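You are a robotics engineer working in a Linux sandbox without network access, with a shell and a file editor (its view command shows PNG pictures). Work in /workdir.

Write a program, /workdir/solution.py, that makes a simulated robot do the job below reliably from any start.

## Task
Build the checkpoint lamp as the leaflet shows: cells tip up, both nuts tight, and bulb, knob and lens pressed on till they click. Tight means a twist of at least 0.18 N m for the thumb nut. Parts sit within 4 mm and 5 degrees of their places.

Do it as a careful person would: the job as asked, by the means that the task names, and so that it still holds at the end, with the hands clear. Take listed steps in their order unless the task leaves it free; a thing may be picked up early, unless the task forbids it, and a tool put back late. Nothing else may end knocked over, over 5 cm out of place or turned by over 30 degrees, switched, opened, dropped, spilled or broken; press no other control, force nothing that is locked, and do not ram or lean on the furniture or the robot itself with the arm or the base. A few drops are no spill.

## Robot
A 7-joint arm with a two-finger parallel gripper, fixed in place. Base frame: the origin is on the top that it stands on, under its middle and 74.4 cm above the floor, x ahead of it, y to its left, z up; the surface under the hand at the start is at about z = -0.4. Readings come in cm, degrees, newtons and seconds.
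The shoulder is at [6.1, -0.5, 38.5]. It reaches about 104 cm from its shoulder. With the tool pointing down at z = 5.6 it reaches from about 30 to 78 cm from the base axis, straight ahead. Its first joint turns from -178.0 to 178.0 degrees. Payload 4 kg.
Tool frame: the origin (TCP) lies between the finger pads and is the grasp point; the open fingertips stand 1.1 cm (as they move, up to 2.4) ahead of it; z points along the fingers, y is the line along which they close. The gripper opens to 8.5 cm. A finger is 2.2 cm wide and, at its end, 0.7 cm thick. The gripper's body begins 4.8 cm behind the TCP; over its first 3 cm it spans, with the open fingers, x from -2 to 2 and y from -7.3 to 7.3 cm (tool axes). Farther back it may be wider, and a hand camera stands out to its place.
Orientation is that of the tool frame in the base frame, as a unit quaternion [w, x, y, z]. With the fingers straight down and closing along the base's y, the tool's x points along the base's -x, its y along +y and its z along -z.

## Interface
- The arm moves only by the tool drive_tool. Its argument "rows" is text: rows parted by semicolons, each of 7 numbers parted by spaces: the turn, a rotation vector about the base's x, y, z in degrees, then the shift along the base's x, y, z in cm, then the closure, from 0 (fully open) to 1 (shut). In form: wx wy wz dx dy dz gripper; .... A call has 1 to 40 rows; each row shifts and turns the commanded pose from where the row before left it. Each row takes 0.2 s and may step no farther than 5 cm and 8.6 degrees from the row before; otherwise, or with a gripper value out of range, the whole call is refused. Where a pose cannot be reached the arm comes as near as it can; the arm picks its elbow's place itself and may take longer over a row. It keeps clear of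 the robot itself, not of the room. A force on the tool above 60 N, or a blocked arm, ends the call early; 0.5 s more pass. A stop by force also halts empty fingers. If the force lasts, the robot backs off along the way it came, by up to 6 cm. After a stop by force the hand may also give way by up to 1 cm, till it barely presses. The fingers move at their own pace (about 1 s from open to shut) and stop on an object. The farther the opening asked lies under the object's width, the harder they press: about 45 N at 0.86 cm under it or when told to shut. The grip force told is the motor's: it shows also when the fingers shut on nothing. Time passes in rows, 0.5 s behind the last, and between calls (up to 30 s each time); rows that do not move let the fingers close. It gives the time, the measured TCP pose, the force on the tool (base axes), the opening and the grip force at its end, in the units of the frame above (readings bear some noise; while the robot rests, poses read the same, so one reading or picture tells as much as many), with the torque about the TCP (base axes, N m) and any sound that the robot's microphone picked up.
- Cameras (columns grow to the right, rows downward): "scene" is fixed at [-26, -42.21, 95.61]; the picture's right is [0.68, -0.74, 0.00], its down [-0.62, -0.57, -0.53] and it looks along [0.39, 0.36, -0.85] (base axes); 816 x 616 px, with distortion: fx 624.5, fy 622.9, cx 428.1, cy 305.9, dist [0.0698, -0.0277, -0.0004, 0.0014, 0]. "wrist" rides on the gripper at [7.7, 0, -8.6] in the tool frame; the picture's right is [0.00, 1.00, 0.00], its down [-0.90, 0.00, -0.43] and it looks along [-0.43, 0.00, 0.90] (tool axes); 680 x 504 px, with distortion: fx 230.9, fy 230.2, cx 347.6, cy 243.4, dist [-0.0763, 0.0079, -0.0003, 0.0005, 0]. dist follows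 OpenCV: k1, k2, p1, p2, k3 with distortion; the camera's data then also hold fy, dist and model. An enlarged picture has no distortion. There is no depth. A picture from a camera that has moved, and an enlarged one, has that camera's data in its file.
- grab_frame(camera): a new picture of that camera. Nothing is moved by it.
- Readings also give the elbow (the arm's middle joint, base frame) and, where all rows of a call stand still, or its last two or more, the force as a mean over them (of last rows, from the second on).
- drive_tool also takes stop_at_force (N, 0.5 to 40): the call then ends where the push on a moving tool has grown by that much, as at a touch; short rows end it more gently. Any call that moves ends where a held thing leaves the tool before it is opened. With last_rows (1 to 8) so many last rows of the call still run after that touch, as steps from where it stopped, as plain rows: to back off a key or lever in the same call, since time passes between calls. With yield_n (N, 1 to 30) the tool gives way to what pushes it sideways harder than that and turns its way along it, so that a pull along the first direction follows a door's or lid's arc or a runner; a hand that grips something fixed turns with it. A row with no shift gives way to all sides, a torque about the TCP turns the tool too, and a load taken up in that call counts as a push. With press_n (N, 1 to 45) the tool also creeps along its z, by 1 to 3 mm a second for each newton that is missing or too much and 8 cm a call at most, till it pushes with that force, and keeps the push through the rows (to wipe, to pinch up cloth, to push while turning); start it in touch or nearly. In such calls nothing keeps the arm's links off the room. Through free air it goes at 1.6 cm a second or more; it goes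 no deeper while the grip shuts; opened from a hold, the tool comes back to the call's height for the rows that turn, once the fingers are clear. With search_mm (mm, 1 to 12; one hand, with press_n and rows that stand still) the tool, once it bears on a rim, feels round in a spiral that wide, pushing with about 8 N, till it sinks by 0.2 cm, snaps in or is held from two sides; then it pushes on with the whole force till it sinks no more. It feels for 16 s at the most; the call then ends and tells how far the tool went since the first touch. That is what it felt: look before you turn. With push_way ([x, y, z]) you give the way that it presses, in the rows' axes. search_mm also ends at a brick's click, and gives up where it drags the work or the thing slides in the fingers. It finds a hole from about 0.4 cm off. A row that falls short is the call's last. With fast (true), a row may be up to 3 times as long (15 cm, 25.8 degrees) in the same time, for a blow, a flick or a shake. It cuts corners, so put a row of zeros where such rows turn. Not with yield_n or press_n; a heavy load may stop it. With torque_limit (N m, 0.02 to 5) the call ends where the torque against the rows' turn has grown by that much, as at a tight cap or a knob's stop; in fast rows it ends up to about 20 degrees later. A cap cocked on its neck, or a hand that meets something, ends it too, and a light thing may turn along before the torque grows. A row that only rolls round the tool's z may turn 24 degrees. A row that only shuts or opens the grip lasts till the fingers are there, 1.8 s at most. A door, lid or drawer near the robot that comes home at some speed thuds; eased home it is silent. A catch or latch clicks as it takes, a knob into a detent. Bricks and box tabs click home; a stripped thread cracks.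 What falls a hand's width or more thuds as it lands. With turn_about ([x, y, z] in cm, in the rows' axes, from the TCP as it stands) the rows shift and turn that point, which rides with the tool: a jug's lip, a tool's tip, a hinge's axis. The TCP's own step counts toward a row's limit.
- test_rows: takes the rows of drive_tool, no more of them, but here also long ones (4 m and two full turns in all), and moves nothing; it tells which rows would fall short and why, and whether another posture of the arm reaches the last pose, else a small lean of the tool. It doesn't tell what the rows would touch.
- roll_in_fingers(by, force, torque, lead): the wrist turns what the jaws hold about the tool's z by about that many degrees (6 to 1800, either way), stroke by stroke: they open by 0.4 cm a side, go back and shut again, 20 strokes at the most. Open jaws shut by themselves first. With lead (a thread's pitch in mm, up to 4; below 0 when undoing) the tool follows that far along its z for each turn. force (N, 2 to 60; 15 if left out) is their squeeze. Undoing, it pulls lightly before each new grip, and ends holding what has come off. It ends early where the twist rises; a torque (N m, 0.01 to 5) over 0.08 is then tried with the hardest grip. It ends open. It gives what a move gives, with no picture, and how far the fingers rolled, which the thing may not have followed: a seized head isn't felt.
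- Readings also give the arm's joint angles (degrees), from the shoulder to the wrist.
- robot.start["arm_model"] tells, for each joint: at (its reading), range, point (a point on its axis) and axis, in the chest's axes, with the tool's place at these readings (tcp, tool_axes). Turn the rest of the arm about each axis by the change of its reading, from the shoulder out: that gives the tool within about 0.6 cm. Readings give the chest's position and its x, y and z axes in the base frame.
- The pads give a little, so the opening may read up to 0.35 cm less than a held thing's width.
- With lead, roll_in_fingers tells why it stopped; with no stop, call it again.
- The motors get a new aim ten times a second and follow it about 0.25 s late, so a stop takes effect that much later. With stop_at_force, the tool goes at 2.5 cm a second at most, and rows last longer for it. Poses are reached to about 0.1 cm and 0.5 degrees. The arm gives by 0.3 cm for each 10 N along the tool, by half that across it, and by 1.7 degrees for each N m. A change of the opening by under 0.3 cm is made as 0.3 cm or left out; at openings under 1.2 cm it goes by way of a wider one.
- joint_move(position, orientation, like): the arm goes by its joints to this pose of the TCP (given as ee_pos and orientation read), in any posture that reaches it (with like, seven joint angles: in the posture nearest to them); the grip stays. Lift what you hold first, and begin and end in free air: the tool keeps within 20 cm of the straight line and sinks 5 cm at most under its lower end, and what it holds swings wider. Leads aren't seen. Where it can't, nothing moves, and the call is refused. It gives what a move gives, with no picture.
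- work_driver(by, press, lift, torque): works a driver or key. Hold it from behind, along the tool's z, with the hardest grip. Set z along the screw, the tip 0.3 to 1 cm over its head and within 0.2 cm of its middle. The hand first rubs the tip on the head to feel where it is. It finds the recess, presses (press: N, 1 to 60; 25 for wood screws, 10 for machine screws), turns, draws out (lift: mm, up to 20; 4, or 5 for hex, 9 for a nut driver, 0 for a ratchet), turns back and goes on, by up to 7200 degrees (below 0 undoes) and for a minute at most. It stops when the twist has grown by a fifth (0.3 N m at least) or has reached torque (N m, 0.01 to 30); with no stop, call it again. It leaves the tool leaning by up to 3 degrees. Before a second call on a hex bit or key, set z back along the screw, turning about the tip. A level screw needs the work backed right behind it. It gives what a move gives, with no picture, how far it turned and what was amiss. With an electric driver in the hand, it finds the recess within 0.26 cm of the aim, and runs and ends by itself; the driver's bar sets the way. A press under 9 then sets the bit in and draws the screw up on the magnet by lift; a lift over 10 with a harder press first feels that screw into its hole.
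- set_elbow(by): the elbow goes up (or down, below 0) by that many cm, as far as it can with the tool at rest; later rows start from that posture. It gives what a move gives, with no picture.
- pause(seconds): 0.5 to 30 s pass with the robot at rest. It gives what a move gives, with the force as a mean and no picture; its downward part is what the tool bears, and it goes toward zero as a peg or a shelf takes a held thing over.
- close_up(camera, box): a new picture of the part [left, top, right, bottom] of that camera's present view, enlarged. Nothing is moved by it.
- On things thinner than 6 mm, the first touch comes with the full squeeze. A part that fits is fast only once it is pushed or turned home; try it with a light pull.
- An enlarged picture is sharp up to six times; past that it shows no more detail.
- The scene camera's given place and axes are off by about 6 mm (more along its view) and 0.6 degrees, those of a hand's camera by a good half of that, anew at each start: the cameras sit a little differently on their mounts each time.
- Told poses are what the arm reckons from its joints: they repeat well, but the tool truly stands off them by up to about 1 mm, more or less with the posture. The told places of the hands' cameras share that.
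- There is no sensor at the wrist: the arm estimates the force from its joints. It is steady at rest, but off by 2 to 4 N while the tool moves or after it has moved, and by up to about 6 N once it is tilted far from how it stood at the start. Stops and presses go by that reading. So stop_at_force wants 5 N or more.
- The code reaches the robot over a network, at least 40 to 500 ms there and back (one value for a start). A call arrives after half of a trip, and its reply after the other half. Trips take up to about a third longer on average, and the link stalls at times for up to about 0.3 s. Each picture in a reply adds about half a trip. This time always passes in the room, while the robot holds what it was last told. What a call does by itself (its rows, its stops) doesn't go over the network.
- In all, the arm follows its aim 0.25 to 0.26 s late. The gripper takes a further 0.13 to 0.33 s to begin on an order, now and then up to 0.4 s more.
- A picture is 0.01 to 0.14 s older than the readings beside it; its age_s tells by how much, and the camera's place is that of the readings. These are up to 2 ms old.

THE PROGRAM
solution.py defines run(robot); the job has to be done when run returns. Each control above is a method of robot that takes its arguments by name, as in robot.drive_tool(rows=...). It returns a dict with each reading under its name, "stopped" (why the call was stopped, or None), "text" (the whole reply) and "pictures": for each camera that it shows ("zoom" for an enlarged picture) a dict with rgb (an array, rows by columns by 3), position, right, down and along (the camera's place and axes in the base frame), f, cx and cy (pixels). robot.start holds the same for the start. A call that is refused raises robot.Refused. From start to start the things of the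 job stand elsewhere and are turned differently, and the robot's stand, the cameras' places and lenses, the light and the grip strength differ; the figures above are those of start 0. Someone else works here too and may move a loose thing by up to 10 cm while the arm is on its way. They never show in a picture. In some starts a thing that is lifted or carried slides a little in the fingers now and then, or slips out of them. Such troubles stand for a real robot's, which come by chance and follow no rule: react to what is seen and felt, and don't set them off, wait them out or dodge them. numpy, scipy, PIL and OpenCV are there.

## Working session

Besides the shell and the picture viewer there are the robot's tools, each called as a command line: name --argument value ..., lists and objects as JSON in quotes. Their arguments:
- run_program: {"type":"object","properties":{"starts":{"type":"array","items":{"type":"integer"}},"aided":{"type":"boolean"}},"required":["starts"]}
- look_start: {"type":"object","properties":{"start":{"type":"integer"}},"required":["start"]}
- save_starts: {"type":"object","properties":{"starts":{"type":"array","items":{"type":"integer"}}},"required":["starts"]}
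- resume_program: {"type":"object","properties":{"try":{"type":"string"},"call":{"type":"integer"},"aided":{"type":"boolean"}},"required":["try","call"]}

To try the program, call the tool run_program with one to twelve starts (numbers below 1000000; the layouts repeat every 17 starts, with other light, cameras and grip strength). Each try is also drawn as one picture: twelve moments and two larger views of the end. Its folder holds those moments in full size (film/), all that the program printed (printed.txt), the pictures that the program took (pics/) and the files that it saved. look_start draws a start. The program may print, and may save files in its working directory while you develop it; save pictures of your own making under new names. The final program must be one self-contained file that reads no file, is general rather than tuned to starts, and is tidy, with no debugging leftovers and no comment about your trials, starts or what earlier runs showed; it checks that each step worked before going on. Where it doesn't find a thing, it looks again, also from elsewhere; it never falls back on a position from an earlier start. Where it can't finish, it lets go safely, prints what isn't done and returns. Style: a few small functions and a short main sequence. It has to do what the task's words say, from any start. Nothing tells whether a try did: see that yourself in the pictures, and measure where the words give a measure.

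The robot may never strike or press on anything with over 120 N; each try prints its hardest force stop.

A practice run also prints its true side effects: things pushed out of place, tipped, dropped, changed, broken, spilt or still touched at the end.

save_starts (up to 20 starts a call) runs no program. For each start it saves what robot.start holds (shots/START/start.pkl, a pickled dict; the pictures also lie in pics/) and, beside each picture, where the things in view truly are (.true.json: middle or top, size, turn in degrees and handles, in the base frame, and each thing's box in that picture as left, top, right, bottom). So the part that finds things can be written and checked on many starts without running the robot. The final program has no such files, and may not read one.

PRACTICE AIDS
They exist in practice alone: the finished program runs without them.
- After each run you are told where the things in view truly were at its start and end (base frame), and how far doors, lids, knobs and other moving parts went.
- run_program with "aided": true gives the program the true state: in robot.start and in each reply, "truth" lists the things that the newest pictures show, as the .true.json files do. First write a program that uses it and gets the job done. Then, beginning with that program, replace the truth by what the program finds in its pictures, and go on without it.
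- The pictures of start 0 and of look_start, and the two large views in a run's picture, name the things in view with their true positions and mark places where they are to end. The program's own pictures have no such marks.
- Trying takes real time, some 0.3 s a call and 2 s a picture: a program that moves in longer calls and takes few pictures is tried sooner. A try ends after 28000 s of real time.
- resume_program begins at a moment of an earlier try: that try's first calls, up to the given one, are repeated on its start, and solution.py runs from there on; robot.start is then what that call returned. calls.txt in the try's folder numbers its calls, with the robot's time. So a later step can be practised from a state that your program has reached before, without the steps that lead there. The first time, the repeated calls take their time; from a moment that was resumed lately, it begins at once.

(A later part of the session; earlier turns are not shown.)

```bash
cd /workdir && sed -n 1,520p src/b.py
```

```text
# ---------------------------------------------------------------- the arm

SHOULDER = np.array([6, 0, 38.5])
UPPER_ARM, FOREARM, HAND = 42.1, 31.4, 31
NEAREST, FARTHEST = 24.6, 71.5
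FULL_OPENING, FINGER_ROOM = 8.53, .8
DOWN = turn(x=180)
CAMERA = shift(7.65, 0, -8.65) @ turn(y=-25.5) @ turn(z=90)
STAND = [((-13, 12.5), (-13, 22), (0, 10.3)), ((-12, 0), (10, 22), (0, 100))]


def fingertip(opening):
    return np.sqrt(32.5 - (opening / 2 - .6) ** 2) - 3.3


def hand_boxes(opening):
    """Boxes round the fingers, the gripper's body, the camera and the wrist, in the tool frame."""
    pad, tip = opening / 2, fingertip(opening)
    half = [((-1.1, 1.1), (pad, pad + .75), (tip - 1.8, tip)), ((-1.4, 1.4), (pad, pad + 1.6), (tip - 4, tip - 1.6)),
            ((-2, 2), (pad, pad + 3.4), (-6, tip - 4)), ((-2, 2), (0, 6.3 + opening / 8), (-9, -4.8)),
            ((-3.8, 3.8), (0, 4.3), (-12, -7.3)), ((4, 10), (0, 1.5), (-12, -7.8)),
            ((-6, 8), (0, 5), (-18, -12)), ((-6, 6), (0, 6), (-38, -22))]
    return [(x, (side * y[0], side * y[1]), z) for x, y, z in half for side in (1, -1)]


def corners(box):
    return np.array(list(product(*box)))


def hand_points(opening):
    return np.vstack([corners([np.linspace(*span, 3) for span in box]) for box in hand_boxes(opening)])


def wrist(poses):
    return poses[..., :3, 3] - HAND * poses[..., :3, 2] - SHOULDER


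def posture(poses):
    """The joint angles for each pose, with the elbow up and the forearm little twisted."""
    x, y, z = wrist(poses).T
    reach = np.clip(length([x, y, z], axis=0), NEAREST - 5, FARTHEST)
    heading = np.arctan2(y, x)
    bend = np.arccos((reach ** 2 - UPPER_ARM ** 2 - FOREARM ** 2) / (2 * UPPER_ARM * FOREARM))
    lean = np.arctan2(np.hypot(x, y), z) - np.arcsin(FOREARM * np.sin(bend) / reach)
    forearm = Rotation.from_euler('ZY', np.c_[heading, lean + bend])
    hand = np.moveaxis(forearm.inv().as_matrix() @ poses[:, :3, :3], 0, -1)
    twist = np.arctan(hand[1, 2] / (hand[0, 2] + 1e-9))
    flex = np.arctan2(hand[0, 2] * np.cos(twist) + hand[1, 2] * np.sin(twist), hand[2, 2])
    roll = np.arctan2(hand[0, 1] - hand[1, 0], -hand[0, 0] - hand[1, 1]) - twist
    return np.degrees([heading, lean, 0 * x, bend, -twist, flex, -roll]).T


def strain(poses):
    """How awkward each pose is for the arm; 100 or more if it, or the way up from it, is out of reach."""
    lean = 1 + poses[:, 2, 2]
    barred = lean > .65
    for height in (16, 12, 9, 6, 3, 0):
        raised = shift(z=height) @ poses
        reach, (twist, flex, roll) = length(wrist(raised), axis=1), posture(raised).T[4:]
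        barred |= (reach < NEAREST) | (reach > FARTHEST) | (abs(flex) > 110)
        barred |= np.maximum(abs(roll), abs(roll + twist)) > 155
    return 100 * barred + (roll / 130) ** 4 + (twist / 120) ** 2 + 8 * lean + (lean / .45) ** 4


def within_reach(pose):
    """The pose, shifted level as little as the arm needs."""
    x, y, z = wrist(pose)
    limits = np.sqrt(np.maximum(np.square((NEAREST, FARTHEST)) - z ** 2, 100))
    factor = np.clip(np.hypot(x, y), *limits) / np.hypot(x, y) - 1
    return shift(factor * x, factor * y) @ pose


def bearing(point):
    x, y = point[:2] - SHOULDER[:2]
    return np.degrees(np.arctan2(y, x)), np.hypot(x, y)


def from_polar(heading, radius, height, lean_x=0, lean_y=0, roll=0):
    place = shift(*SHOULDER[:2]) @ turn(z=heading) @ shift(radius, 0, height)
    return place @ turn(lean_x, lean_y) @ turn(z=roll) @ DOWN


def to_polar(pose):
    heading, radius = bearing(pose[:3, 3])
    own = turn(z=-heading) @ pose @ DOWN
    roll = np.degrees(np.arctan2(own[1, 0] - own[0, 1], own[0, 0] + own[1, 1]))
    return np.r_[heading, radius, pose[2, 3], difference(turn(z=roll), own)[:2], roll]


def sweep(start, end):
    """Poses from start to end, straight where far from the robot and round it where near."""
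    first, last = to_polar(start), to_polar(end)
    change = np.abs(last - first)
    count = int(max((change[0] + length(change[3:5]) + change[5]) / 7,
                    length(difference(start, end)[3:]) / 2.5)) + 1
    poses = []
    for share in np.arange(1, count) / count:
        polar = first + share * (last - first)
        chord = bearing((start + share * (end - start))[:3, 3])[1]
        polar[1] = max(chord, (1 - share) * min(first[1], 32) + share * min(last[1], 32))
        poses.append(within_reach(from_polar(*polar)))
    return poses + [end]


def upright(pose):
    """The pose without its lean, but for a lean that adds to the reach."""
    heading, radius, height, _, lean, roll = to_polar(pose)
    return within_reach(from_polar(heading, radius, height, 0, np.clip(lean, -20, 0), roll))


def route(start, end):
    """Three stretches of poses: the hand comes upright, crosses over, and leans as it is to end."""
    if len(sweep(start, end)) < 6:
        return [], [], sweep(start, end)
    return sweep(start, upright(start)), sweep(upright(start), upright(end)), sweep(upright(end), end)


def at_height(pose, height):
    return shift(z=height - pose[2, 3]) @ pose


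class Arm:
    """The robot with its latest readings and the part that it holds, in the tool frame."""

    def __init__(self, robot):
        self.robot, self.closure, self.clicked = robot, 0, False
        self.held, self.picked_at, self.dropped = None, None, set()
        self.read(robot.start)

    def read(self, reply):
        rotation = Rotation.from_quat(np.roll(reply['orientation'], -1))
        self.pose = shift(*reply['ee_pos']) @ turn(*rotation.as_rotvec(degrees=True))
        self.joints, self.opening = reply['joint angles'], reply['gripper_width']

    def call(self, control, **arguments):
        """Works one of the robot's controls; tells why it was stopped, if it was."""
        try:
            reply = getattr(self.robot, control)(**arguments)
        except self.robot.Refused as refusal:
            raise Failed(f'the robot refused a move ({refusal})') from refusal
        self.read(reply)
        sounds, stopped = reply['text'].partition('heard:')[2].partition('\n')[0], reply['stopped'] or ''
        self.clicked |= 'snap' in sounds or 'click' in sounds
        if self.held and (self.opening < .5 * self.held.kind.grip_width or 'left the tool' in stopped):
            self.dropped.add(self.held.kind)
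            self.held = None
            raise Failed('it slipped out of the fingers')
        return stopped

    def drive(self, steps, **options):
        rows = [' '.join(f'{value:.4f}' for value in (*step, self.closure)) for step in steps]
        return any(self.call('drive_tool', rows=';'.join(rows[first:first + 40]), **options)
                   for first in range(0, len(rows), 40))

    def steps(self, poses, pace):
        steps = []
        for start, end in zip((self.pose, *poses), poses):
            step = difference(start, end)
            count = int(max(length(step[:3]) / 8.5, length(step[3:]) / pace)) + 1
            steps += [step / count] * count
        return steps

    def go(self, *poses, pace=3):
        if not all(map(self.is_at, poses)) and self.drive(self.steps(poses, pace)):
            raise Failed('the arm was stopped on its way')

    def swing(self, pose):
        """Goes to a pose by the joints, so that the elbow stays over the arm."""
        orientation = np.roll(Rotation.from_matrix(pose[:3, :3]).as_quat(), 1)
        if self.call('joint_move', position=pose[:3, 3].tolist(), orientation=orientation.tolist(),
                     like=posture(pose[None])[0].tolist()):
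            raise Failed('the arm was stopped on its way')

    def feel(self, goal, force=6, pace=.2):
        """Goes toward the goal; tells whether it met something. A true touch stops it twice at one place."""
        for attempt in range(8):
            before = self.pose
            if not self.drive(self.steps([goal], pace), stop_at_force=force):
                return False
            if attempt and length(difference(before, self.pose)[3:]) < .2:
                break
        return True

    def is_at(self, goal):
        miss = difference(self.pose, goal)
        return length(miss[:3]) < 2 and length(miss[3:]) < .5

    def height_over(self, goal):
        return self.pose[2, 3] - goal[2, 3]

    def raise_elbow(self):
        if abs(self.joints[2]) > 30:
            self.call('set_elbow', by=30)

    def open_to(self, opening):
        self.closure = np.clip(1 - opening / FULL_OPENING, 0, 1)
        self.drive(np.zeros((1, 6)))

    def let_go(self):
        self.held = None
        self.open_to(self.opening + FINGER_ROOM)

    def press(self, force, **options):
        self.drive(np.zeros((10, 6)), press_n=force, push_way=[0, 0, -1], **options)

    def load(self):
        return replace(self.held, pose=self.pose @ self.held.pose)

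    def points(self):
        return np.vstack([hand_points(self.opening)] + ([self.held.points()] if self.held else []))


# ---------------------------------------------------------------- the bench

CLUTTER_HEIGHT, LOOK_HEIGHT, KIT_RADIUS = 10.5, 30, 60


def disc(radius):
    return cv2.getStructuringElement(cv2.MORPH_ELLIPSE, (2 * round(radius) + 1,) * 2)


class Table(Chart):
    """The table's level, where it has been seen, and where it is bare."""

    def __init__(self):
        super().__init__((20, 0), 100, .25)
        self.level, self.least_warmth = -.5, None
        self.seen, self.bare = np.full(self.shape, .02), np.zeros(self.shape, bool)

    def hidden(self, view, parts):
        """Where the parts hide the table from a view."""
        mask = np.zeros(self.shape, np.uint8)
        for piece in (piece for part in parts for piece in part.pieces()):
            rays = piece.points - view.eye()
            fill(mask, self.project(view.eye() + rays * (self.level - view.eye()[2]) / rays[:, 2:]), 1)
        return cv2.dilate(mask, disc(3)) > 0

    def update(self, view, lamp):
        image, seen = self.mosaic([view], self.level)
        warmth = cv2.GaussianBlur((image / COLOUR_WEIGHTS)[..., 1:].sum(2), (0, 0), 2)
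        plain = steepness(cv2.GaussianBlur(image, (0, 0), .7)) < .3
        if self.least_warmth is None:
            self.least_warmth = np.percentile(warmth[plain & (seen > .05)], (2, 70)) @ (.7, .3)
        newer = (cv2.erode(seen, disc(3)) > .4 * self.seen) & ~self.hidden(view, lamp)
        self.bare[newer] = (plain & (warmth > self.least_warmth))[newer]
        self.seen[newer] = np.maximum(seen, self.seen)[newer]

    def depth(self, mask):
        return cv2.distanceTransform(np.uint8(mask), cv2.DIST_L2, 3) * self.step

    def top(self):
        """The table top without the walls, the leaflet and whatever else is not enclosed by it."""
        labels, _ = ndimage.label(self.depth(self.bare) > 1.2)
        sizes = np.bincount(labels.ravel()) * self.step ** 2
        roomy = (labels > 0) & (sizes[labels] > 150)
        return self.depth(ndimage.binary_fill_holes(self.depth(~roomy) < 5)) > 3.6

    def lookup(self, layer, points):
        columns, rows = np.clip(np.round(self.project(points)), 0, self.shape[0] - 1).astype(int).T
        return layer[rows, columns].T


class Relief:
    """How high things surely and possibly stand over the table, leaving out the part that is handled."""

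    def __init__(self, table, lamp):
        self.table = table
        solid = np.full(table.shape, table.level, np.float32)
        clouds = [piece.points for part in lamp for piece in part.pieces()] + [corners(box) for box in STAND]
        for points in sorted(clouds, key=lambda points: points[:, 2].max()):
            fill(solid, table.project(points), points[:, 2].max())
        for part in lamp[:1]:
            footprint = np.zeros(table.shape, np.uint8)
            fill(footprint, table.project(part.points()), 1)
            table.bare |= cv2.dilate(footprint, disc(3)) > 0
        clutter, beyond = table.depth(~table.bare), table.depth(~table.top() & (solid <= table.level + .1))
        self.sure = np.maximum(solid, table.level + np.minimum(4 * clutter - 1, 2) + np.minimum(1.5 * beyond, 30))
        self.likely = np.maximum(self.sure, table.level + CLUTTER_HEIGHT * (clutter > .3))
        possible = np.maximum(self.likely, table.level + np.minimum(20 * beyond, 60))
        self.layers = [(cv2.dilate(heights, disc(margin / table.step)), weight) for heights, margin, weight in (
            (self.sure, 0, 10), (self.sure, .5, 2), (self.sure, 1.5, .4), (possible, .25, 2), (possible, 2, .4))]

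    def overlap(self, heights, poses, points):
        placed = moved(poses, points)
        return (self.table.lookup(heights, placed) - placed[..., 2]).max(-1)

    def cost(self, poses, points):
        """How unfit each tool pose is, for the arm's reach and for the room round these points."""
        return strain(poses) + sum(weight * np.log1p(np.maximum(self.overlap(heights, poses, points), 0))
                                   for heights, weight in self.layers)

    def safe_height(self, poses, points):
        """The tool's height at which these points pass over all that can be passed over."""
        poses, heights = np.array(poses), cv2.dilate(self.likely * (self.likely < 50), disc(8))
        return min((poses[:, 2, 3] + self.overlap(heights, poses, points)).max() + 2.5, 40)


class Bench:
    """All that is known: the arm, the camera's mount, the table, the wide views and the lamp so far."""

    def __init__(self, robot):
        self.arm, self.mount, self.table = Arm(robot), np.eye(4), Table()
        self.views, self.lamp, self.scale = [], [], .97

    def relief(self):
        return Relief(self.table, self.lamp)

    def deck(self):
        """The part that the next one is put on."""
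        return [part for part in self.lamp if part.kind in SLABS][-1]

    def picture(self, box):
        reply = self.arm.robot.close_up(camera='wrist', box=[int(value) for value in box])
        view = View(reply['pictures']['zoom'], self.mount)
        for finger in hand_boxes(self.arm.opening)[:10]:
            view.hide(moved(self.arm.pose, corners(finger)))
        view.clear = cv2.erode(view.clear, disc(view.f / 100))
        return view

    def close_view(self, part, margin=1.5):
        lens = self.arm.robot.start['pictures']['wrist']
        local = moved(inverse(self.arm.pose @ CAMERA), part.points())
        rays = local[:, :2] / np.maximum(local[:, 2:], 3)
        pixels = rays / (1 - lens['dist'][0] * (rays ** 2).sum(1))[:, None] * lens['f'] + (lens['cx'], lens['cy'])
        size = np.array(lens['rgb'].shape[1::-1])
        share = np.clip(((np.ptp(pixels, axis=0) + 2 * margin * lens['f'] / local[:, 2].mean()) / size).max(), .2, 1)
        corner = np.clip((pixels.min(0) + pixels.max(0) - share * size) / 2, 0, (1 - share) * size)
        view = self.picture([*corner, *corner + share * size])
        if self.arm.held and self.arm.held.kind is not part.kind:
            view.hide(self.arm.load().points())
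        return view

    def wide_views(self):
        views = [self.picture(box) for box in ((0, 0, 420, 311), (260, 0, 680, 311))]
        for view in views:
            if self.arm.held:
                view.hide(self.arm.load().points())
            self.table.update(view, self.lamp)
        self.views = [view for view in self.views if length(view.eye() - views[0].eye()) > 12] + views
        return views

    def forget(self, points):
        """Blanks what the kept views show round these points, because it has changed."""
        for view in self.views:
            view.hide(points)

    def travel(self, goal):
        """Up, across over everything, and down to the goal; the last way down feels for obstacles."""
        arm = self.arm
        safe = self.relief().safe_height(sum(route(arm.pose, goal), [arm.pose]), arm.points())
        start, end = (within_reach(at_height(pose, max(safe, pose[2, 3]))) for pose in (arm.pose, goal))
        departure, crossing, arrival = route(start, end)
        arm.go(start, start, *departure)
        arm.raise_elbow()
        for pose in crossing[::-9][::-1]:
            arm.swing(pose)
        arm.go(*arrival)
        if not arm.is_at(goal):
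            arm.feel(goal, 10, pace=1)
        if not arm.is_at(goal):
            raise Failed('the arm did not get there')

    def look_over(self, point):
        heading, radius = bearing(point)
        lean = np.clip((radius - 30) / 2, 0, 20)
        radius = np.clip(radius - 8, 29 if heading > 70 else 22, 68)
        self.travel(within_reach(from_polar(min(heading, 100), radius, LOOK_HEIGHT, 0, -lean)))
        return self.wide_views()

    def look_at(self, part, tool, distance=22, slant=20):
        """A close view of the part, with the hand turned like the given tool pose."""
        pose = viewpoint(part, tool, distance, slant, self.arm.held)
        lowest = self.relief().safe_height([pose], self.arm.points())
        self.travel(within_reach(at_height(pose, max(pose[2, 3], lowest))))
        return self.close_view(part)


def above(part, roll=0):
    return from_polar(*bearing(part.middle()), LOOK_HEIGHT, roll=roll)


def viewpoint(part, tool, distance, slant, held=None):
    """The tool's pose from which the camera sees the part at that slant, past the fingers and their load."""
    limit = 40 if not held else -6 if held.kind in (COVER, LENS) else 5
    angle = np.clip(np.degrees(np.arcsin(tool[2, 0])) + slant, -8, limit)
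    place = part.middle() - tool[:3, :3] @ (CAMERA[:3, 3] + distance * turn(y=-angle)[:3, 2])
    return shift(*place - tool[:3, 3]) @ tool


# ---------------------------------------------------------------- looking for parts

GOOD_SCORE, FAIR_SCORE = .34, .17


def find(views, kind, scale, level, centre, radius, allowed, tips=(0,)):
    """The best match for a part that rests at this level in one of these ways, or None."""
    found = []
    for tipped in tips:
        yaws = range(0, 360, 15) if tipped == 90 else range(0, 180, 10) if kind in SLABS else [0]
        shapes = [resting(kind, scale, level, tipped, yaw) for yaw in yaws]
        near = [seed for seed in seeds(views, shapes, centre, radius) if length((seed.middle() - centre)[:2]) < radius]
        for seed in list(filter(allowed, near))[:6]:
            found += [measure(views, way) for way in (seed, end_for_end(seed))[:1 + seed.is_oblong()]]
    return best_of(found)


def find_loose(bench, views, kind, centre, radius, ruled_out=()):
    """The best match on the table; a part that has fallen may also lie any way up, or on the lamp."""
    table, deck = bench.table, bench.deck()
    off_table = table.depth(~table.top())
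    taken = [*ruled_out, *(part.middle() for part in bench.lamp[bench.lamp.index(deck):] if part.kind is not BASE)]

    def is_new(part):
        return all(length((part.middle() - spot)[:2]) > 2 for spot in taken)

    def is_over_lamp(part):
        return (np.abs(moved(inverse(deck.pose), part.middle())[0, :2]) < (10.5, 6)).all()

    def is_on_table(part):
        return is_new(part) and not is_over_lamp(part) and table.lookup(off_table, part.points()).min() < 2

    if kind not in bench.arm.dropped or kind is COVER:
        return find(views, kind, bench.scale, table.level, centre, radius, is_on_table, [90 * (kind is BULB)])
    levels = [(table.level, is_on_table),
              (deck.at(0, 0, deck.kind.top)[2, 3], lambda part: is_new(part) and is_over_lamp(part))]
    return best_of(find(views, kind, bench.scale, level, centre, radius, allowed, (0, 90, 180)) for level, allowed in levels)


def unseen_spot(bench, centre, visited):
    """The nearest place of the table that no kept view shows well, or None."""
    grid = np.dstack([Chart(centre, KIT_RADIUS, 4).places(), np.zeros((KIT_RADIUS // 2 + 1,) * 2)])
    seen = np.max([sight(view, grid) for view in bench.views], axis=0)
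    inside = bench.table.lookup(bench.table.depth(bench.table.top()), grid) > 9
    spots = [spot for spot in grid[inside & (seen < .35)] if length((spot - centre)[:2]) < KIT_RADIUS - 10
             and abs(bearing(spot)[0]) < 115 and all(length((spot - old)[:2]) > 10 for old in visited)]
    return min(spots, key=lambda spot: length(spot - bench.arm.pose[:3, 3]), default=None)


def confirm(bench, guess):
    """The part at a guessed place as new views from two sides show it, or None."""
    spot, inward = guess.middle(), bench.lamp[0].middle() - guess.middle()
    views = bench.look_over(spot + 15 * inward / length(inward[:2])) + bench.look_over(spot)
    part = find_loose(bench, views, guess.kind, spot, 4)
    if part and part.score > FAIR_SCORE and part.kind in bench.arm.dropped:
        part = find_loose(bench, [bench.look_at(part, above(part), 18), *views], guess.kind, spot, 4)
    return part if part and part.score > GOOD_SCORE else None


def locate(bench, kind):
    """Goes to the likeliest places for a loose part, then to places not seen yet."""
    centre, ruled_out, visited = bench.lamp[0].middle(), [], []
    for _ in range(20):
        guess = find_loose(bench, bench.views, kind, centre, KIT_RADIUS, ruled_out)
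        if guess and guess.score > FAIR_SCORE:
            if part := confirm(bench, guess):
                return part
            ruled_out.append(guess.middle())
        elif (spot := unseen_spot(bench, centre, visited)) is not None:
            visited.append(spot)
            bench.look_over(spot)
        else:
            break
    bench.views = bench.views[-2:]
    bench.arm.dropped.add(kind)
    raise Failed('it is nowhere to be seen')


def survey(bench):
    """Rises over everything, looks round and finds the base."""
    arm = bench.arm
    heading = bearing(arm.pose[:3, 3])[0]
    arm.go(at_height(arm.pose, 45))
    arm.go(shift(*from_polar(heading, 34, 45)[:3, 3] - arm.pose[:3, 3]) @ arm.pose)
    for side in (1, 0, -1):
        arm.swing(from_polar(np.copysign(25, heading) * side, 28, 45))
        bench.wide_views()
    shapes = [resting(BASE, bench.scale, bench.table.level, 0, yaw) for yaw in range(0, 180, 10)]
    found = []
    for seed in seeds(bench.views, shapes, (35, 0), 55)[:4]:
        view = max(bench.views, key=lambda view: sight(view, seed.middle()[None, None]).item())
        found.append(fit([view], seed, [X, Y, Z, YAW], reaches=(1, .6, .4, .2, .1)))
    if not found:
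        raise Failed('the base is nowhere to be seen')
    bench.lamp = [best_of(found)]


def calibrate(bench):
    """Views the base from all sides; that gives the camera's mount, the kit's size and the table's level."""
    base = bench.lamp[0]
    views = bench.look_over(base.middle())
    base = fit(bench.views, base, [X, Y, Z, YAW, SIZE], reaches=(1, 1, .6, .4))
    bench.table.bare |= bench.table.hidden(views[0], [base])
    relief, rolls = bench.relief(), np.arange(-150, 151, 10)
    for wish, tilt, distance in ((-90, 0, 20), (-90, 30, 26), (-90, -30, 24), (0, 0, 21), (90, -30, 24),
                                 (90, 30, 26), (90, 0, 20), (140, 0, 30)):
        tools = [above(base, roll) @ turn(y=tilt) for roll in rolls]
        poses = np.array([within_reach(viewpoint(base, tool, distance, 8)) for tool in tools])
        costs = relief.cost(poses, hand_points(FULL_OPENING)) + np.abs(rolls - wish) / 20
        if costs.min() < 20:
            views.append(bench.look_at(base, poses[costs.argmin()], distance, 8))
    base = fit(views, base, [X, Y, Z, YAW, SIZE, *MOUNT], reaches=(1.5, 1, 1, .6, .4, .25, .15, .1, .1))
    if base.score < .5:
        raise Failed('the base could not be measured')
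    bench.lamp, bench.scale, bench.table.level = [base], base.scale, base.pose[2, 3]


def sight_lamp(bench, roll=0):
    """Measures where the lamp stands now; looks for it from above if it has been moved."""
    for _ in range(3):
        deck = bench.deck()
        others = [part for part in bench.lamp if part is not deck]
        found = fit([bench.look_at(deck, above(deck, roll), 26, 8)], deck, [X, Y, YAW], others)
        settled = found.score > .5
        if not settled:
            views = bench.look_over(deck.middle())
            found = find(views, deck.kind, bench.scale, deck.pose[2, 3], deck.middle(), 15, None)
            if not found or found.score < FAIR_SCORE:
                continue
```

```bash
cd /workdir && sed -n 520,830p src/b.py; cat src/hooks.py; cat build.sh
```

```text
                continue
            found = found if found.pose[:3, 0] @ deck.pose[:3, 0] > 0 else end_for_end(found)
        bench.lamp = [replace(part, pose=found.pose @ inverse(deck.pose) @ part.pose) for part in bench.lamp]
        if settled:
            return
    raise Failed('the lamp could not be measured')


# ---------------------------------------------------------------- picking and placing

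def grips(part):
    """Tool poses that pinch the part on its axis; one array for each angle between tool and part."""
    centre, half = part.at(0, 0, part.kind.grip_height), part.kind.grip_width * part.scale / 2
    room = centre[2, 3] - min(part.points()[:, 2].min(), part.pose[2, 3]) - .17
    for tilt in range(-180, 180, 5):
        poses = []
        for spin in part.kind.spins:
            pose = centre @ turn(z=spin) @ DOWN @ turn(y=tilt)
            lean, cant, steep = pose[2, 0], abs(pose[2, 1]), -pose[2, 2]
            if steep > .35 and cant < .1:
                across = lean * (.55 if room > .8 else 1)
                spare = room - abs(lean) * (1.1 - abs(across))
                depth = min(part.kind.grip_depth * part.scale, spare / steep)
                poses.append(pose @ shift(across, 0, depth - fingertip(2 * half)))
        if poses:
            yield np.array(poses)


def open_hand(part):
    return hand_points(part.kind.grip_width * part.scale + FINGER_ROOM)


Plan = namedtuple('Plan', 'cost pick put')


def plans(relief, part, goals, extra=0):
    """For each way to hold the part: the best tool poses to pick it and to put it at one of the goals."""
    is_round = part.kind not in SLABS
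    for picks in grips(part):
        costs = relief.cost(picks, open_hand(part))
        for k in np.argsort(costs)[:1 if is_round else None]:
            hold = inverse(part.pose) @ picks[k]
            puts = goals @ turn(z=-is_round * np.degrees(np.arctan2(hold[0, 1], -hold[1, 1]))) @ hold
            more = relief.cost(puts, open_hand(part)) + extra
            yield Plan(costs[k] + more.min(), picks[k], puts[more.argmin()])


def cheapest(options):
    return min(options, key=lambda plan: plan.cost, default=Plan(np.inf, None, None))


def seats(bench, kind, spot):
    """The poses in which a part may be let go at a spot of the lamp."""
    seat = shift(z=kind.drop) @ bench.deck().at(*spot)
    if kind is COVER:
        ways = [seat, seat @ turn(z=180)]
        return np.array([min(ways, key=lambda way: bearing((way @ shift(y=PIN[1]))[:3, 3])[1])])
    return np.array([seat @ turn(z=spin) for spin in kind.spins])


def detour(bench, relief, part):
    """A plan that sets the part down in the open, so that it can be gripped better.

    A part on its head is let go tipped past its side; the bulb cannot stand and stays on its side.
    """
    table = bench.table
    spots = np.array([from_polar(*polar, 0)[:3, 3] for polar in product(range(-100, 91, 5), range(32, 60, 3))])
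    room = table.lookup(table.depth(relief.likely < table.level + .5), spots)
    spots = spots[np.argsort(length(spots - part.middle(), axis=1) / 15 - np.minimum(room, 9))[:4]]
    tipped = 90 if part.kind is BULB else 70 if part.tipped() == 180 else 0
    rests = [resting(part.kind, part.scale, table.level, tipped, yaw).pose @ turn(z=spin)
             for yaw in range(0, 360, 15) for spin in (0, 180)[:1 + (tipped > 0)]]
    goals = np.array([shift(*spot) @ rest for spot in spots for rest in rests])
    regrip = shift(z=part.kind.grip_height) @ turn(z=180) @ DOWN @ turn(y=-45) @ shift(z=-2)
    return cheapest(plans(relief, part, goals, relief.cost(goals @ regrip, open_hand(part)) if tipped == 90 else 0))


def descend(arm, goal, heights):
    """Goes down over the goal by stages, aiming anew at each; tells whether it met something."""
    return any(arm.feel(shift(z=height) @ goal) for height in heights)


def pick(bench, part, tool):
    """Measures the part once more from just over it, grips it and checks the grip."""
    arm, width = bench.arm, part.kind.grip_width * part.scale
    top = part.points()[:, 2].max() - moved(tool, open_hand(part))[:, 2].min()
    arm.open_to(width + FINGER_ROOM)
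    bench.travel(shift(z=top + 1.2) @ tool)
    view = bench.close_view(part)
    found = measure([view], part)
    if found.score < FAIR_SCORE or length(found.middle() - part.middle()) > .7:
        raise Failed('it is no longer where it was seen')
    if part.tipped() == 90:
        found = fit([view, *bench.views[-2:]], part, [X, Y, Z, YAW])
    tool = found.pose @ inverse(part.pose) @ tool
    descend(arm, tool, (top + .3, .3, 0))
    if arm.height_over(tool) > .35:
        raise Failed('the fingers met something beside it')
    arm.open_to(0)
    if abs(arm.opening - width) > .35:
        raise Failed('the fingers did not close on it')
    own = inverse(arm.pose) @ found.pose
    sideways = (own @ shift(z=part.kind.grip_height * part.scale))[1, 3]
    arm.held, arm.picked_at = replace(found, pose=shift(y=-sideways) @ own), arm.pose
    bench.forget(found.points())


def set_down(bench, tool):
    bench.travel(shift(z=1.5) @ tool)
    bench.arm.feel(shift(z=-.15) @ tool)
    bench.arm.let_go()


def look_again(bench):
    """Looks anew at the place where the hand has been."""
    place = at_height(bench.arm.pose, 0)
    bench.forget(moved(place, lathe(None, (13, 0), (13, 6)).points))
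    bench.look_over(place[:3, 3])


def fetch(bench, kind, spot):
    """Takes a part so that it can be put on its spot; tells the tool's pose there."""
    for _ in range(4):
        part = locate(bench, kind)
        bench.table.bare |= bench.table.hidden(bench.views[-1], [part])
        relief = bench.relief()
        options = plans(relief, part, seats(bench, kind, spot))
        plan = cheapest(option for option in options if kind is not NUT or option.put[2, 2] < -.999)
        roundabout = detour(bench, relief, part)
        if plan.cost < roundabout.cost + 8:
            pick(bench, part, plan.pick)
            return plan.put
        pick(bench, part, roundabout.pick)
        set_down(bench, roundabout.put)
        look_again(bench)
    raise Failed('it could not be gripped as needed')


def cover_in_hand(bench):
    """The held cover as the camera sees it; it can turn round its socket between the fingers."""
    arm = bench.arm
    seen = fit([bench.close_view(arm.load(), 1)], arm.load(), [X, Y, Z, YAW], reaches=(1, .5, .3, .2, .1))
    if seen.score < .4:
        raise Failed('it has slid in the fingers')
    return replace(arm.held, pose=arm.held.pose @ turn(z=difference(arm.load().pose, seen.pose)[2]))


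def stud_offset(bench, spot, tool):
    """How far the stud stands off the middle of its hole in the cover."""
    stud = Part(STUD, bench.deck().at(*spot), bench.scale)
    found = fit([bench.look_at(stud, tool, 18)], stud, [X, Y], reaches=(.25, .15, .1, .05))
    return (found.pose - stud.pose)[:3, 3]


def aim(bench, spot, tool):
    """The tool's pose, turned much like the given one, that puts the held part on its spot."""
    arm, kind = bench.arm, bench.arm.held.kind
    if kind is COVER:
        bench.travel(shift(z=kind.entry + 3) @ tool)
        arm.held = cover_in_hand(bench)
    else:
        sight_lamp(bench, to_polar(tool)[5])
    goals = seats(bench, kind, spot) @ inverse(arm.held.pose)
    if kind is NUT:
        goals = shift(*stud_offset(bench, spot, tool)) @ goals
    return min(goals, key=lambda goal: length(difference(goal, tool)[:3]))


def insert(bench, goal):
    """Lowers the held part till it bears, and feels round for its seat if it bears too early."""
    arm, kind = bench.arm, bench.arm.held.kind
    entry = kind.entry * bench.scale - kind.drop
    bench.travel(shift(z=entry + 2) @ goal)
    arm.clicked = False
    touched = descend(arm, goal, (entry + 1.2, entry + .7, entry + .3, 0 if kind.drop else -.8))
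    if not touched and not kind.drop:
        raise Failed('it met no seat')
    if arm.height_over(goal) > min(.75 * entry, 1.3):
        arm.press(10, search_mm=4)
    if arm.height_over(goal) > np.clip(.75 * entry, .6, 1.3):
        raise Failed('it does not go in')


def leave(arm, goal):
    arm.let_go()


def click_home(arm, goal):
    for force in (20, 32, 45, 45):
        if not arm.clicked:
            arm.press(force)
    if not arm.clicked:
        raise Failed('it does not click')
    arm.let_go()


def screw_tight(arm, goal):
    width, arm.held = arm.opening, None
    for _ in range(8):
        stopped = arm.call('roll_in_fingers', by=1800, force=15, torque=.3, lead=2.5)
        arm.open_to(width + FINGER_ROOM)
        if 'torque asked' in stopped:
            return
        arm.feel(at_height(arm.pose, goal[2, 3] + .3))
    raise Failed('it does not come tight')


def inspect(bench, kind, spot):
    """Looks whether a part sits on its spot, from other sides too if need be, and takes it into the lamp."""
    bench.lamp.append(Part(kind, shift(z=-kind.drop) @ seats(bench, kind, spot)[0], bench.scale))
    try:
        sight_lamp(bench)
    finally:
        part = bench.lamp.pop()
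    for roll in (0, 80, -80):
        found = measure([bench.look_at(part, above(part, roll), 26)], part, bench.lamp)
        if found.score > FAIR_SCORE and length(found.middle() - part.middle()) < .35:
            return bench.lamp.append(part)
    raise Failed('it does not sit on its place')


def install(bench, kind, spot, fasten):
    tool = fetch(bench, kind, spot)
    goal = aim(bench, spot, tool)
    insert(bench, goal)
    fasten(bench.arm, goal)
    inspect(bench, kind, spot)


def better_place(bench):
    """A pose near the base's own in which the hand can stand upright over both studs; None if it can already."""
    base = bench.lamp[0]
    studs = np.array([(*stud, 0) for stud in STUDS]) * base.scale
    moves = np.array([move for move in product(np.arange(-4, 4.1, .5), np.arange(-4, 4.1, .5), range(-20, 21, 4))
                      if length(move[:2]) < 3.6])
    goals = np.array([shift(x, y) @ base.pose @ turn(z=yaw) for x, y, yaw in moves])
    lack = np.maximum(NEAREST + 1.4 - length((moved(goals, studs) - SHOULDER)[..., :2], axis=2).min(1), 0)
    if lack[length(moves, axis=1).argmin()] < .9:
        return None
    rim = corners([np.linspace(-12.7, 12.7, 26), np.linspace(-8.2, 8.2, 17), [.5]]) * base.scale
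    crowding = (bench.table.lookup(Relief(bench.table, []).sure, moved(goals, rim)) > bench.table.level + .5).sum(1)
    return goals[np.argmin(20 * lack + crowding + length(moves / (1, 1, 6), axis=1))]


def slide_base(bench, goal):
    """Slides the base over the table with two fingers that stand loosely in its bores."""
    arm, base = bench.arm, bench.lamp[0]
    plan = cheapest(plan for plan in plans(Relief(bench.table, []), base, goal[None]) if plan.pick[2, 2] < -.9)
    arm.open_to(BASE.grip_width * base.scale + 1.8)
    bench.travel(shift(z=3) @ plan.pick)
    if fit([bench.close_view(base)], base, [X, Y]).score < .4 or descend(arm, plan.pick, (2, 0)):
        raise Failed('it is no longer where it was seen')
    arm.open_to(BASE.grip_width * base.scale + .35)
    arm.feel(plan.put, 30)
    arm.open_to(BASE.grip_width * base.scale + 1.8)
    bench.lamp = [replace(base, pose=goal)]
    sight_lamp(bench)


def prepare(bench):
    survey(bench)
    calibrate(bench)
    if (goal := better_place(bench)) is not None:
        slide_base(bench, goal)


def recover(bench):
    """Puts back what the hand holds, and rises to look at what has happened."""
    if bench.arm.held:
        set_down(bench, bench.arm.picked_at)
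    else:
        bench.arm.let_go()
    look_again(bench)


def persist(bench, name, step, *arguments):
    """Tries a step till it works; tells whether it did."""
    for attempt in range(8):
        try:
            if attempt:
                recover(bench)
            step(bench, *arguments)
            return True
        except Failed as failure:
            print(f'{name}: {failure}')
    return False


def withdraw(bench):
    if bench.arm.held:
        set_down(bench, bench.arm.picked_at)
    bench.travel(from_polar(0, 30, 40))


STEPS = [('base', prepare),
         *[('cell', install, CELL, (*bore, 1.8), leave) for bore in BORES],
         ('cover', install, COVER, (0, 0, BASE.top), leave),
         *[('thumb nut', install, NUT, (*stud, COVER.top), screw_tight) for stud in STUDS],
         ('reflector ring', install, RING, (0, 0, COVER.top), leave),
         ('bulb', install, BULB, (0, 0, 4.56), click_home),
         ('knob', install, KNOB, (*PIN, COVER.top), click_home),
         ('lens', install, LENS, (0, 0, COVER.top), click_home)]


def run(robot):
    bench, steps = Bench(robot), list(STEPS)
    while steps and persist(bench, *steps[0]):
        steps.pop(0)
    persist(bench, 'hand', withdraw)
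    print('Not done: ' + ', '.join(step[0] for step in steps) if steps else 'The lamp is built.')


# ======== development hooks
import time as _t, pickle as _pk, traceback as _tb, os as _os
np.set_printoptions(precision=2, suppress=True, linewidth=200)
_LOG = open('log.txt', 'w'); _S = dict(n=0, t0=_t.time(), k=0, depth=0, clock=0)
def log(*a): print(f"[{_S['n']} {_S['clock']:.0f}s]", *a, file=_LOG, flush=True)
def _d(x):
    if isinstance(x, Part): return f"<{x.kind.name} {x.pose[:3,3]} z{x.pose[:3,2].round(3).tolist()} yaw{np.degrees(np.arctan2(x.pose[1,0],x.pose[0,0])):.1f} s{x.scale:.3f} sc{x.score:.2f}>"
    if isinstance(x, Plan): return f"<plan {x.cost:.1f} {to_polar(x.pick).round().tolist()} {to_polar(x.put).round().tolist()}>"
    if isinstance(x, Kind): return x.name
    if isinstance(x, np.ndarray) and x.shape == (4, 4): return f"{x[:3,3]}{to_polar(x)[3:].round(1).tolist()}"
    if isinstance(x, (np.ndarray, tuple, float, int, str, bool)): return str(x)[:90]
    return ''
def _wrap(name):
    f = globals()[name]
    def g(*a, **k):
        try: r = f(*a, **k)
        except Failed as e: log(name, 'FAILED', e); raise
        log(name, *[_d(x) for x in a if isinstance(x, Kind)], '->', _d(r)); return r
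    globals()[name] = g
for _n in 'find_loose locate cheapest pick cover_in_hand stud_offset aim insert unseen_spot calibrate better_place slide_base inspect sight_lamp recover'.split():
    if _n in globals(): _wrap(_n)
_vi = View.__init__
def _vinit(self, picture, mount): _vi(self, picture, mount); self.rgb = picture['rgb']; self.n = _S['n']
View.__init__ = _vinit
_fit = fit
def fit(views, part, free, *a, **k):
    r = _fit(views, part, free, *a, **k)
    if views[-1].f > 420 or len(free) > 3 or (len(views) == 1 and part.kind in (BASE, COVER) and views[0].n == _S['n']):
        log('  fit', _d(r), 'd', difference(part.pose, r.pose), ('mount %s' % difference(np.eye(4), views[0].mount)) if len(free) > 8 else '')
        v = views[-1]; im = np.ascontiguousarray(np.uint8(v.rgb)[..., ::-1]); im[v.clear == 0] //= 2
        for p in r.pieces(): cv2.polylines(im, [np.int32(cv2.convexHull(np.float32(v.project(p.points))) * 16)], True, (0, 255, 0), 1, cv2.LINE_AA, 4)
        cv2.imwrite(f"fit{v.n:04d}_{part.kind.name.split()[-1]}.jpg", im)
    return r
_me = measure
def measure(views, part, *a):
    r = _me(views, part, *a)
    if len(views) == 1: log('  measure', part.kind.name, 'score %.2f' % r.score)
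    return r
class _Robot:
    def __init__(s, r): s.r = r; s.start = r.start; s.Refused = r.Refused
    def __getattr__(s, name):
        def call(**k):
            _S['n'] += 1; r = getattr(s.r, name)(**k); _S['clock'] = r.get('clock', _S['clock'])
            if 'ee_pos' in r and name != 'close_up':
                std = ('clock', 'ee_pos', 'orientation', 'contact_f', 'ft_t', 'gripper_', 'joint', 'elbow', 'chest', 'mean force', 'truth')
                log('   .', name[:5], k['rows'].count(';') + 1 if 'rows' in k else '', *[f'{a[:6]}={b}' for a, b in k.items() if a in ('stop_at_force', 'press_n', 'search_mm', 'by', 'torque')], r['ee_pos'], 'F', r['contact_force'], 'Tz', r['ft_torque'][2], 'w', r['gripper_width'], 'q', [round(q) for q in r['joint angles']], ' / '.join(l[:170] for l in r['text'].split('\n') if not l.startswith(std)).replace('the force on the tool changed by as much as was asked; the commanded pose now lies on the row\'s line, as far along as the tool got', 'TOUCH'))
            bn = _S.get('bench')
            if name == 'close_up' and r.get('truth') and bn and bn.arm.held:
                m = bn.arm.load().middle(); t = min(r['truth'], key=lambda t: length(t['centre'] - m) if 'centre' in t else 99)
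                log('  TRUE', t['name'], 'off', t['centre'] - m, 'tool', bn.arm.pose[:3, :3].T @ (t['centre'] - m), 'tilt', t.get('tilt'), 'yaw', t.get('yaw'), _d(bn.arm.load())[-30:])
            return r
        return call
_bi = Bench.__init__
def _binit(self, robot): _bi(self, robot); _S['bench'] = self
Bench.__init__ = _binit
def _map(tag):
    b = _S['bench']; r = b.relief(); im = np.uint8(np.clip(np.dstack([r.layers[3][0] * 6, r.sure * 12, ~b.table.bare * 160]), 0, 255))
    cv2.imwrite(f'map{_S["n"]:04d}_{tag}.png', im.transpose(1, 0, 2)[::-1, ::-1][100:560])
_inst = install
def install(bench, kind, *a):
    _S['kind'] = kind
    _map(kind.name.split()[-1]); log('==== install', kind.name, 'real', round(_t.time() - _S['t0']), 'cpu', round(_t.process_time()))
    _pk.dump(dict(mount=bench.mount, scale=bench.scale, level=bench.table.level, warm=bench.table.least_warmth, bare=np.packbits(bench.table.bare), lamp=[(p.kind.name, p.pose) for p in bench.lamp]), open(f"state{_S['n']:04d}.pkl", 'wb'))
    return _inst(bench, kind, *a)
STEPS = [(s[0], install if s[1] is _inst else s[1], *s[2:]) for s in STEPS]
import builtins as _b; _print = _b.print
def print(*a, **k):
    if 'file' not in k: log('PRINT', *a); a = (_S['n'], *a)
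    _print(*a, **k)
_run = run
def run(robot):
    try: _run(_Robot(robot))
    except Exception: log(_tb.format_exc()); print(_tb.format_exc()[-300:])
    log('end real', round(_t.time() - _S['t0']), 'cpu', round(_t.process_time()))
#!/bin/sh
# solution.py = clean source + development hooks + optional extra line
cat src/a.py src/b.py src/hooks.py > solution.py; [ -n "$1" ] && echo "$1" >> solution.py; python3 -m py_compile solution.py
```

```bash
cd /workdir; cat dev/lg.sh; ls dev; ls runs | tail -20
```

```text
# Notes (development only)
Leaflet order: base, 4 cells (tip = silver/white end up), cover, 2 thumb nuts, reflector ring (over socket), bulb (pin into socket), knob (on pin of cover), lens.
Robot = Kinova Gen3 + Robotiq 2F85 on raised black plate (top z~10). Shoulder axis (6,0). Vertical tool needs >=24.3cm from shoulder axis.
Bulb always lies on its side. Distractors: leaflet prints, radio kit (blue packs, black antennas, orange knobs), bulb block. Walls behind leaflet and at right end.
mont.py OUT COLS W files... makes a montage. shots/N = save_starts data.
#!/bin/bash
# lg.sh RUN START FROM TO [width]
awk -v a=$3 -v b=$4 '{n=substr($1,2)+0} n>=a&&n<=b' /workdir/runs/$1_start$2/log.txt | sed -E 's/ +/ /g; s/, /,/g; s/ z\[-?0.0,-?0.0,1.0\]//; s/ s0\.9[0-9]+//; s/ [0-9]+s\]/]/; s/ \. / /; s/out of reach,approached as far as the arm can/OOR/; s/stopped in row/STOP/' | cut -c1-${5:-200}
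col.py
crops.py
ed.py
lg.sh
lib0.py
m1.py
m2.py
m3.py
m4.py
m5.py
meas.py
off.py
proto.py
proto2.py
seat.py
slides.py
stats.py
t1.py
t2.py
t3.py
t4.py
t5.py
t6.py
017_start1
017_start10
017_start11
017_start12
017_start2
017_start3
017_start4
017_start5
017_start6
017_start7
017_start8
017_start9
018_start1
018_start10
018_start13
018_start14
018_start17
018_start2
018_start6
018_start9
```

```bash
cd /workdir && dev/lg.sh 018 6 178 204 230; ls runs/018_start6 | head -80 | tr '\n' ' '
```

```text
[180] drive 5 [37.73,60.11,29.94] F [1.3,-1.3,0.4] Tz -0.01 w 3.88 q [61,42,-2,68,2,50,-1] 
[182] find_loose cover -> <cover [43.66 71.12 -0.74] yaw138.4 sc0.43>
[182] locate cover -> <cover [43.66 71.12 -0.74] yaw138.4 sc0.43>
[182] cheapest -> <plan 11.2 [62.0,80.0,5.0,22.0,-21.0,-133.0] [47.0,43.0,10.0,-15.0,26.0,30.0]>
[182] cheapest -> <plan 1.0 [62.0,80.0,5.0,-1.0,-20.0,-4.0] [85.0,56.0,5.0,-0.0,-20.0,-0.0]>
[183] drive 1 [37.7,60.05,29.96] F [3.1,-1.8,0.3] Tz 0.16 w 3.55 q [61,42,-2,69,2,50,-1] 
[184] joint [38.3,61.17,27.81] F [-0.3,-1.1,1.2] Tz -0.2 w 3.55 q [61,44,-2,67,2,48,-1] 
[185] joint [43.52,70.89,8.38] F [1.1,-1.5,1.0] Tz 0.0 w 3.55 q [62,75,0,37,1,48,-4] 
[186] fit <cover [43.69 71.04 -0.74] yaw138.3 sc0.56> d [ 0. 0. -0.1 0.03 -0.08 0. ] 
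[186] measure cover score 0.34
[187] drive 5 stop_a=6 [43.48,70.81,7.58] F [2.0,-1.6,1.0] Tz 0.16 w 3.55 q [63,75,0,39,1,46,-5] 
[188] drive 12 stop_a=6 [43.65,70.73,5.28] F [2.4,0.3,2.0] Tz 0.01 w 3.55 q [63,77,1,38,2,45,-6] 
[189] drive 2 stop_a=6 [43.57,70.88,5.02] F [1.0,-1.2,1.2] Tz -0.09 w 3.55 q [62,78,0,38,1,45,-5] 
[190] drive 1 [43.55,70.87,5.11] F [1.7,-1.4,2.0] Tz -0.16 w 2.75 q [62,78,0,36,1,46,-4] 
[190] pick -> 
[191] drive 7 [43.51,70.82,18.13] F [2.0,-0.7,-3.6] Tz -0.18 w 2.75 q [62,68,-1,35,1,57,-4] 
[192] joint [28.22,65.48,18.2] F [-0.3,-2.0,-3.4] Tz 0.0 w 2.75 q [70,51,-1,73,1,36,-2] 
[193] joint [10.86,55.51,18.16] F [1.2,-0.7,-1.6] Tz -0.07 w 2.75 q [84,38,-1,104,2,19,-1] 
[194] drive 12 stop_a=10 [10.95,55.51,6.54] F [2.4,-1.4,-2.9] Tz -0.03 w 2.75 q [85,52,0,106,2,2,-2] 
[195] drive 9 stop_a=6 [10.92,55.5,6.43] F [1.0,-1.1,-1.5] Tz -0.05 w 2.75 q [86,52,1,106,2,2,-2] STOP 4: TOUCH
[196] drive 8 stop_a=6 [10.83,55.44,6.39] F [2.1,-1.9,-0.8] Tz -0.08 w 2.75 q [86,52,1,106,2,2,-3] STOP 4: TOUCH
[197] drive 1 [10.83,55.54,6.33] F [1.2,-0.8,0.6] Tz 0.02 w 3.52 q [84,52,0,106,2,2,-2] 
[198] drive 4 [10.9,55.5,11.2] F [2.6,-0.3,-1.5] Tz 0.07 w 3.52 q [84,46,-1,106,2,8,-2] 
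[199] PRINT cover: the robot refused a move (it found no way there; nothing moved)
[200] drive 1 [10.9,55.48,11.17] F [2.6,-0.2,-1.5] Tz 0.06 w 4.32 q [84,46,-1,106,2,8,-2] 
[201] recover FAILED the robot refused a move (it found no way there; nothing moved)
[201] PRINT cover: the robot refused a move (it found no way there; nothing moved)
[202] drive 1 [10.9,55.48,11.17] F [2.6,-0.4,-1.4] Tz 0.07 w 5.12 q [84,46,-1,106,2,8,-2] 
[203] drive 3 [10.8,55.48,13.0] F [1.3,0.5,0.1] Tz -0.13 w 5.12 q [85,44,0,105,2,11,-2] 
[204] recover FAILED the robot refused a move (it found no way there; nothing moved)
[204] PRINT cover: the robot refused a move (it found no way there; nothing moved)
calls.txt film film.png fit0004_base.jpg fit0007_base.jpg fit0010_base.jpg fit0015_base.jpg fit0043_base.jpg fit0057_cell.jpg fit0066_base.jpg fit0078_base.jpg fit0080_cell.jpg fit0091_cell.jpg fit0098_base.jpg fit0109_base.jpg fit0111_cell.jpg fit0123_cell.jpg fit0132_base.jpg fit0143_base.jpg fit0145_cell.jpg fit0155_cell.jpg fit0162_base.jpg fit0174_base.jpg fit0176_cell.jpg fit0186_cover.jpg log.txt map0043_cell.png map0080_cell.png map0111_cell.png map0145_cell.png map0176_cover.png pics printed.txt solution.py state0043.pkl state0080.pkl state0111.pkl state0145.pkl state0176.pkl 
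```

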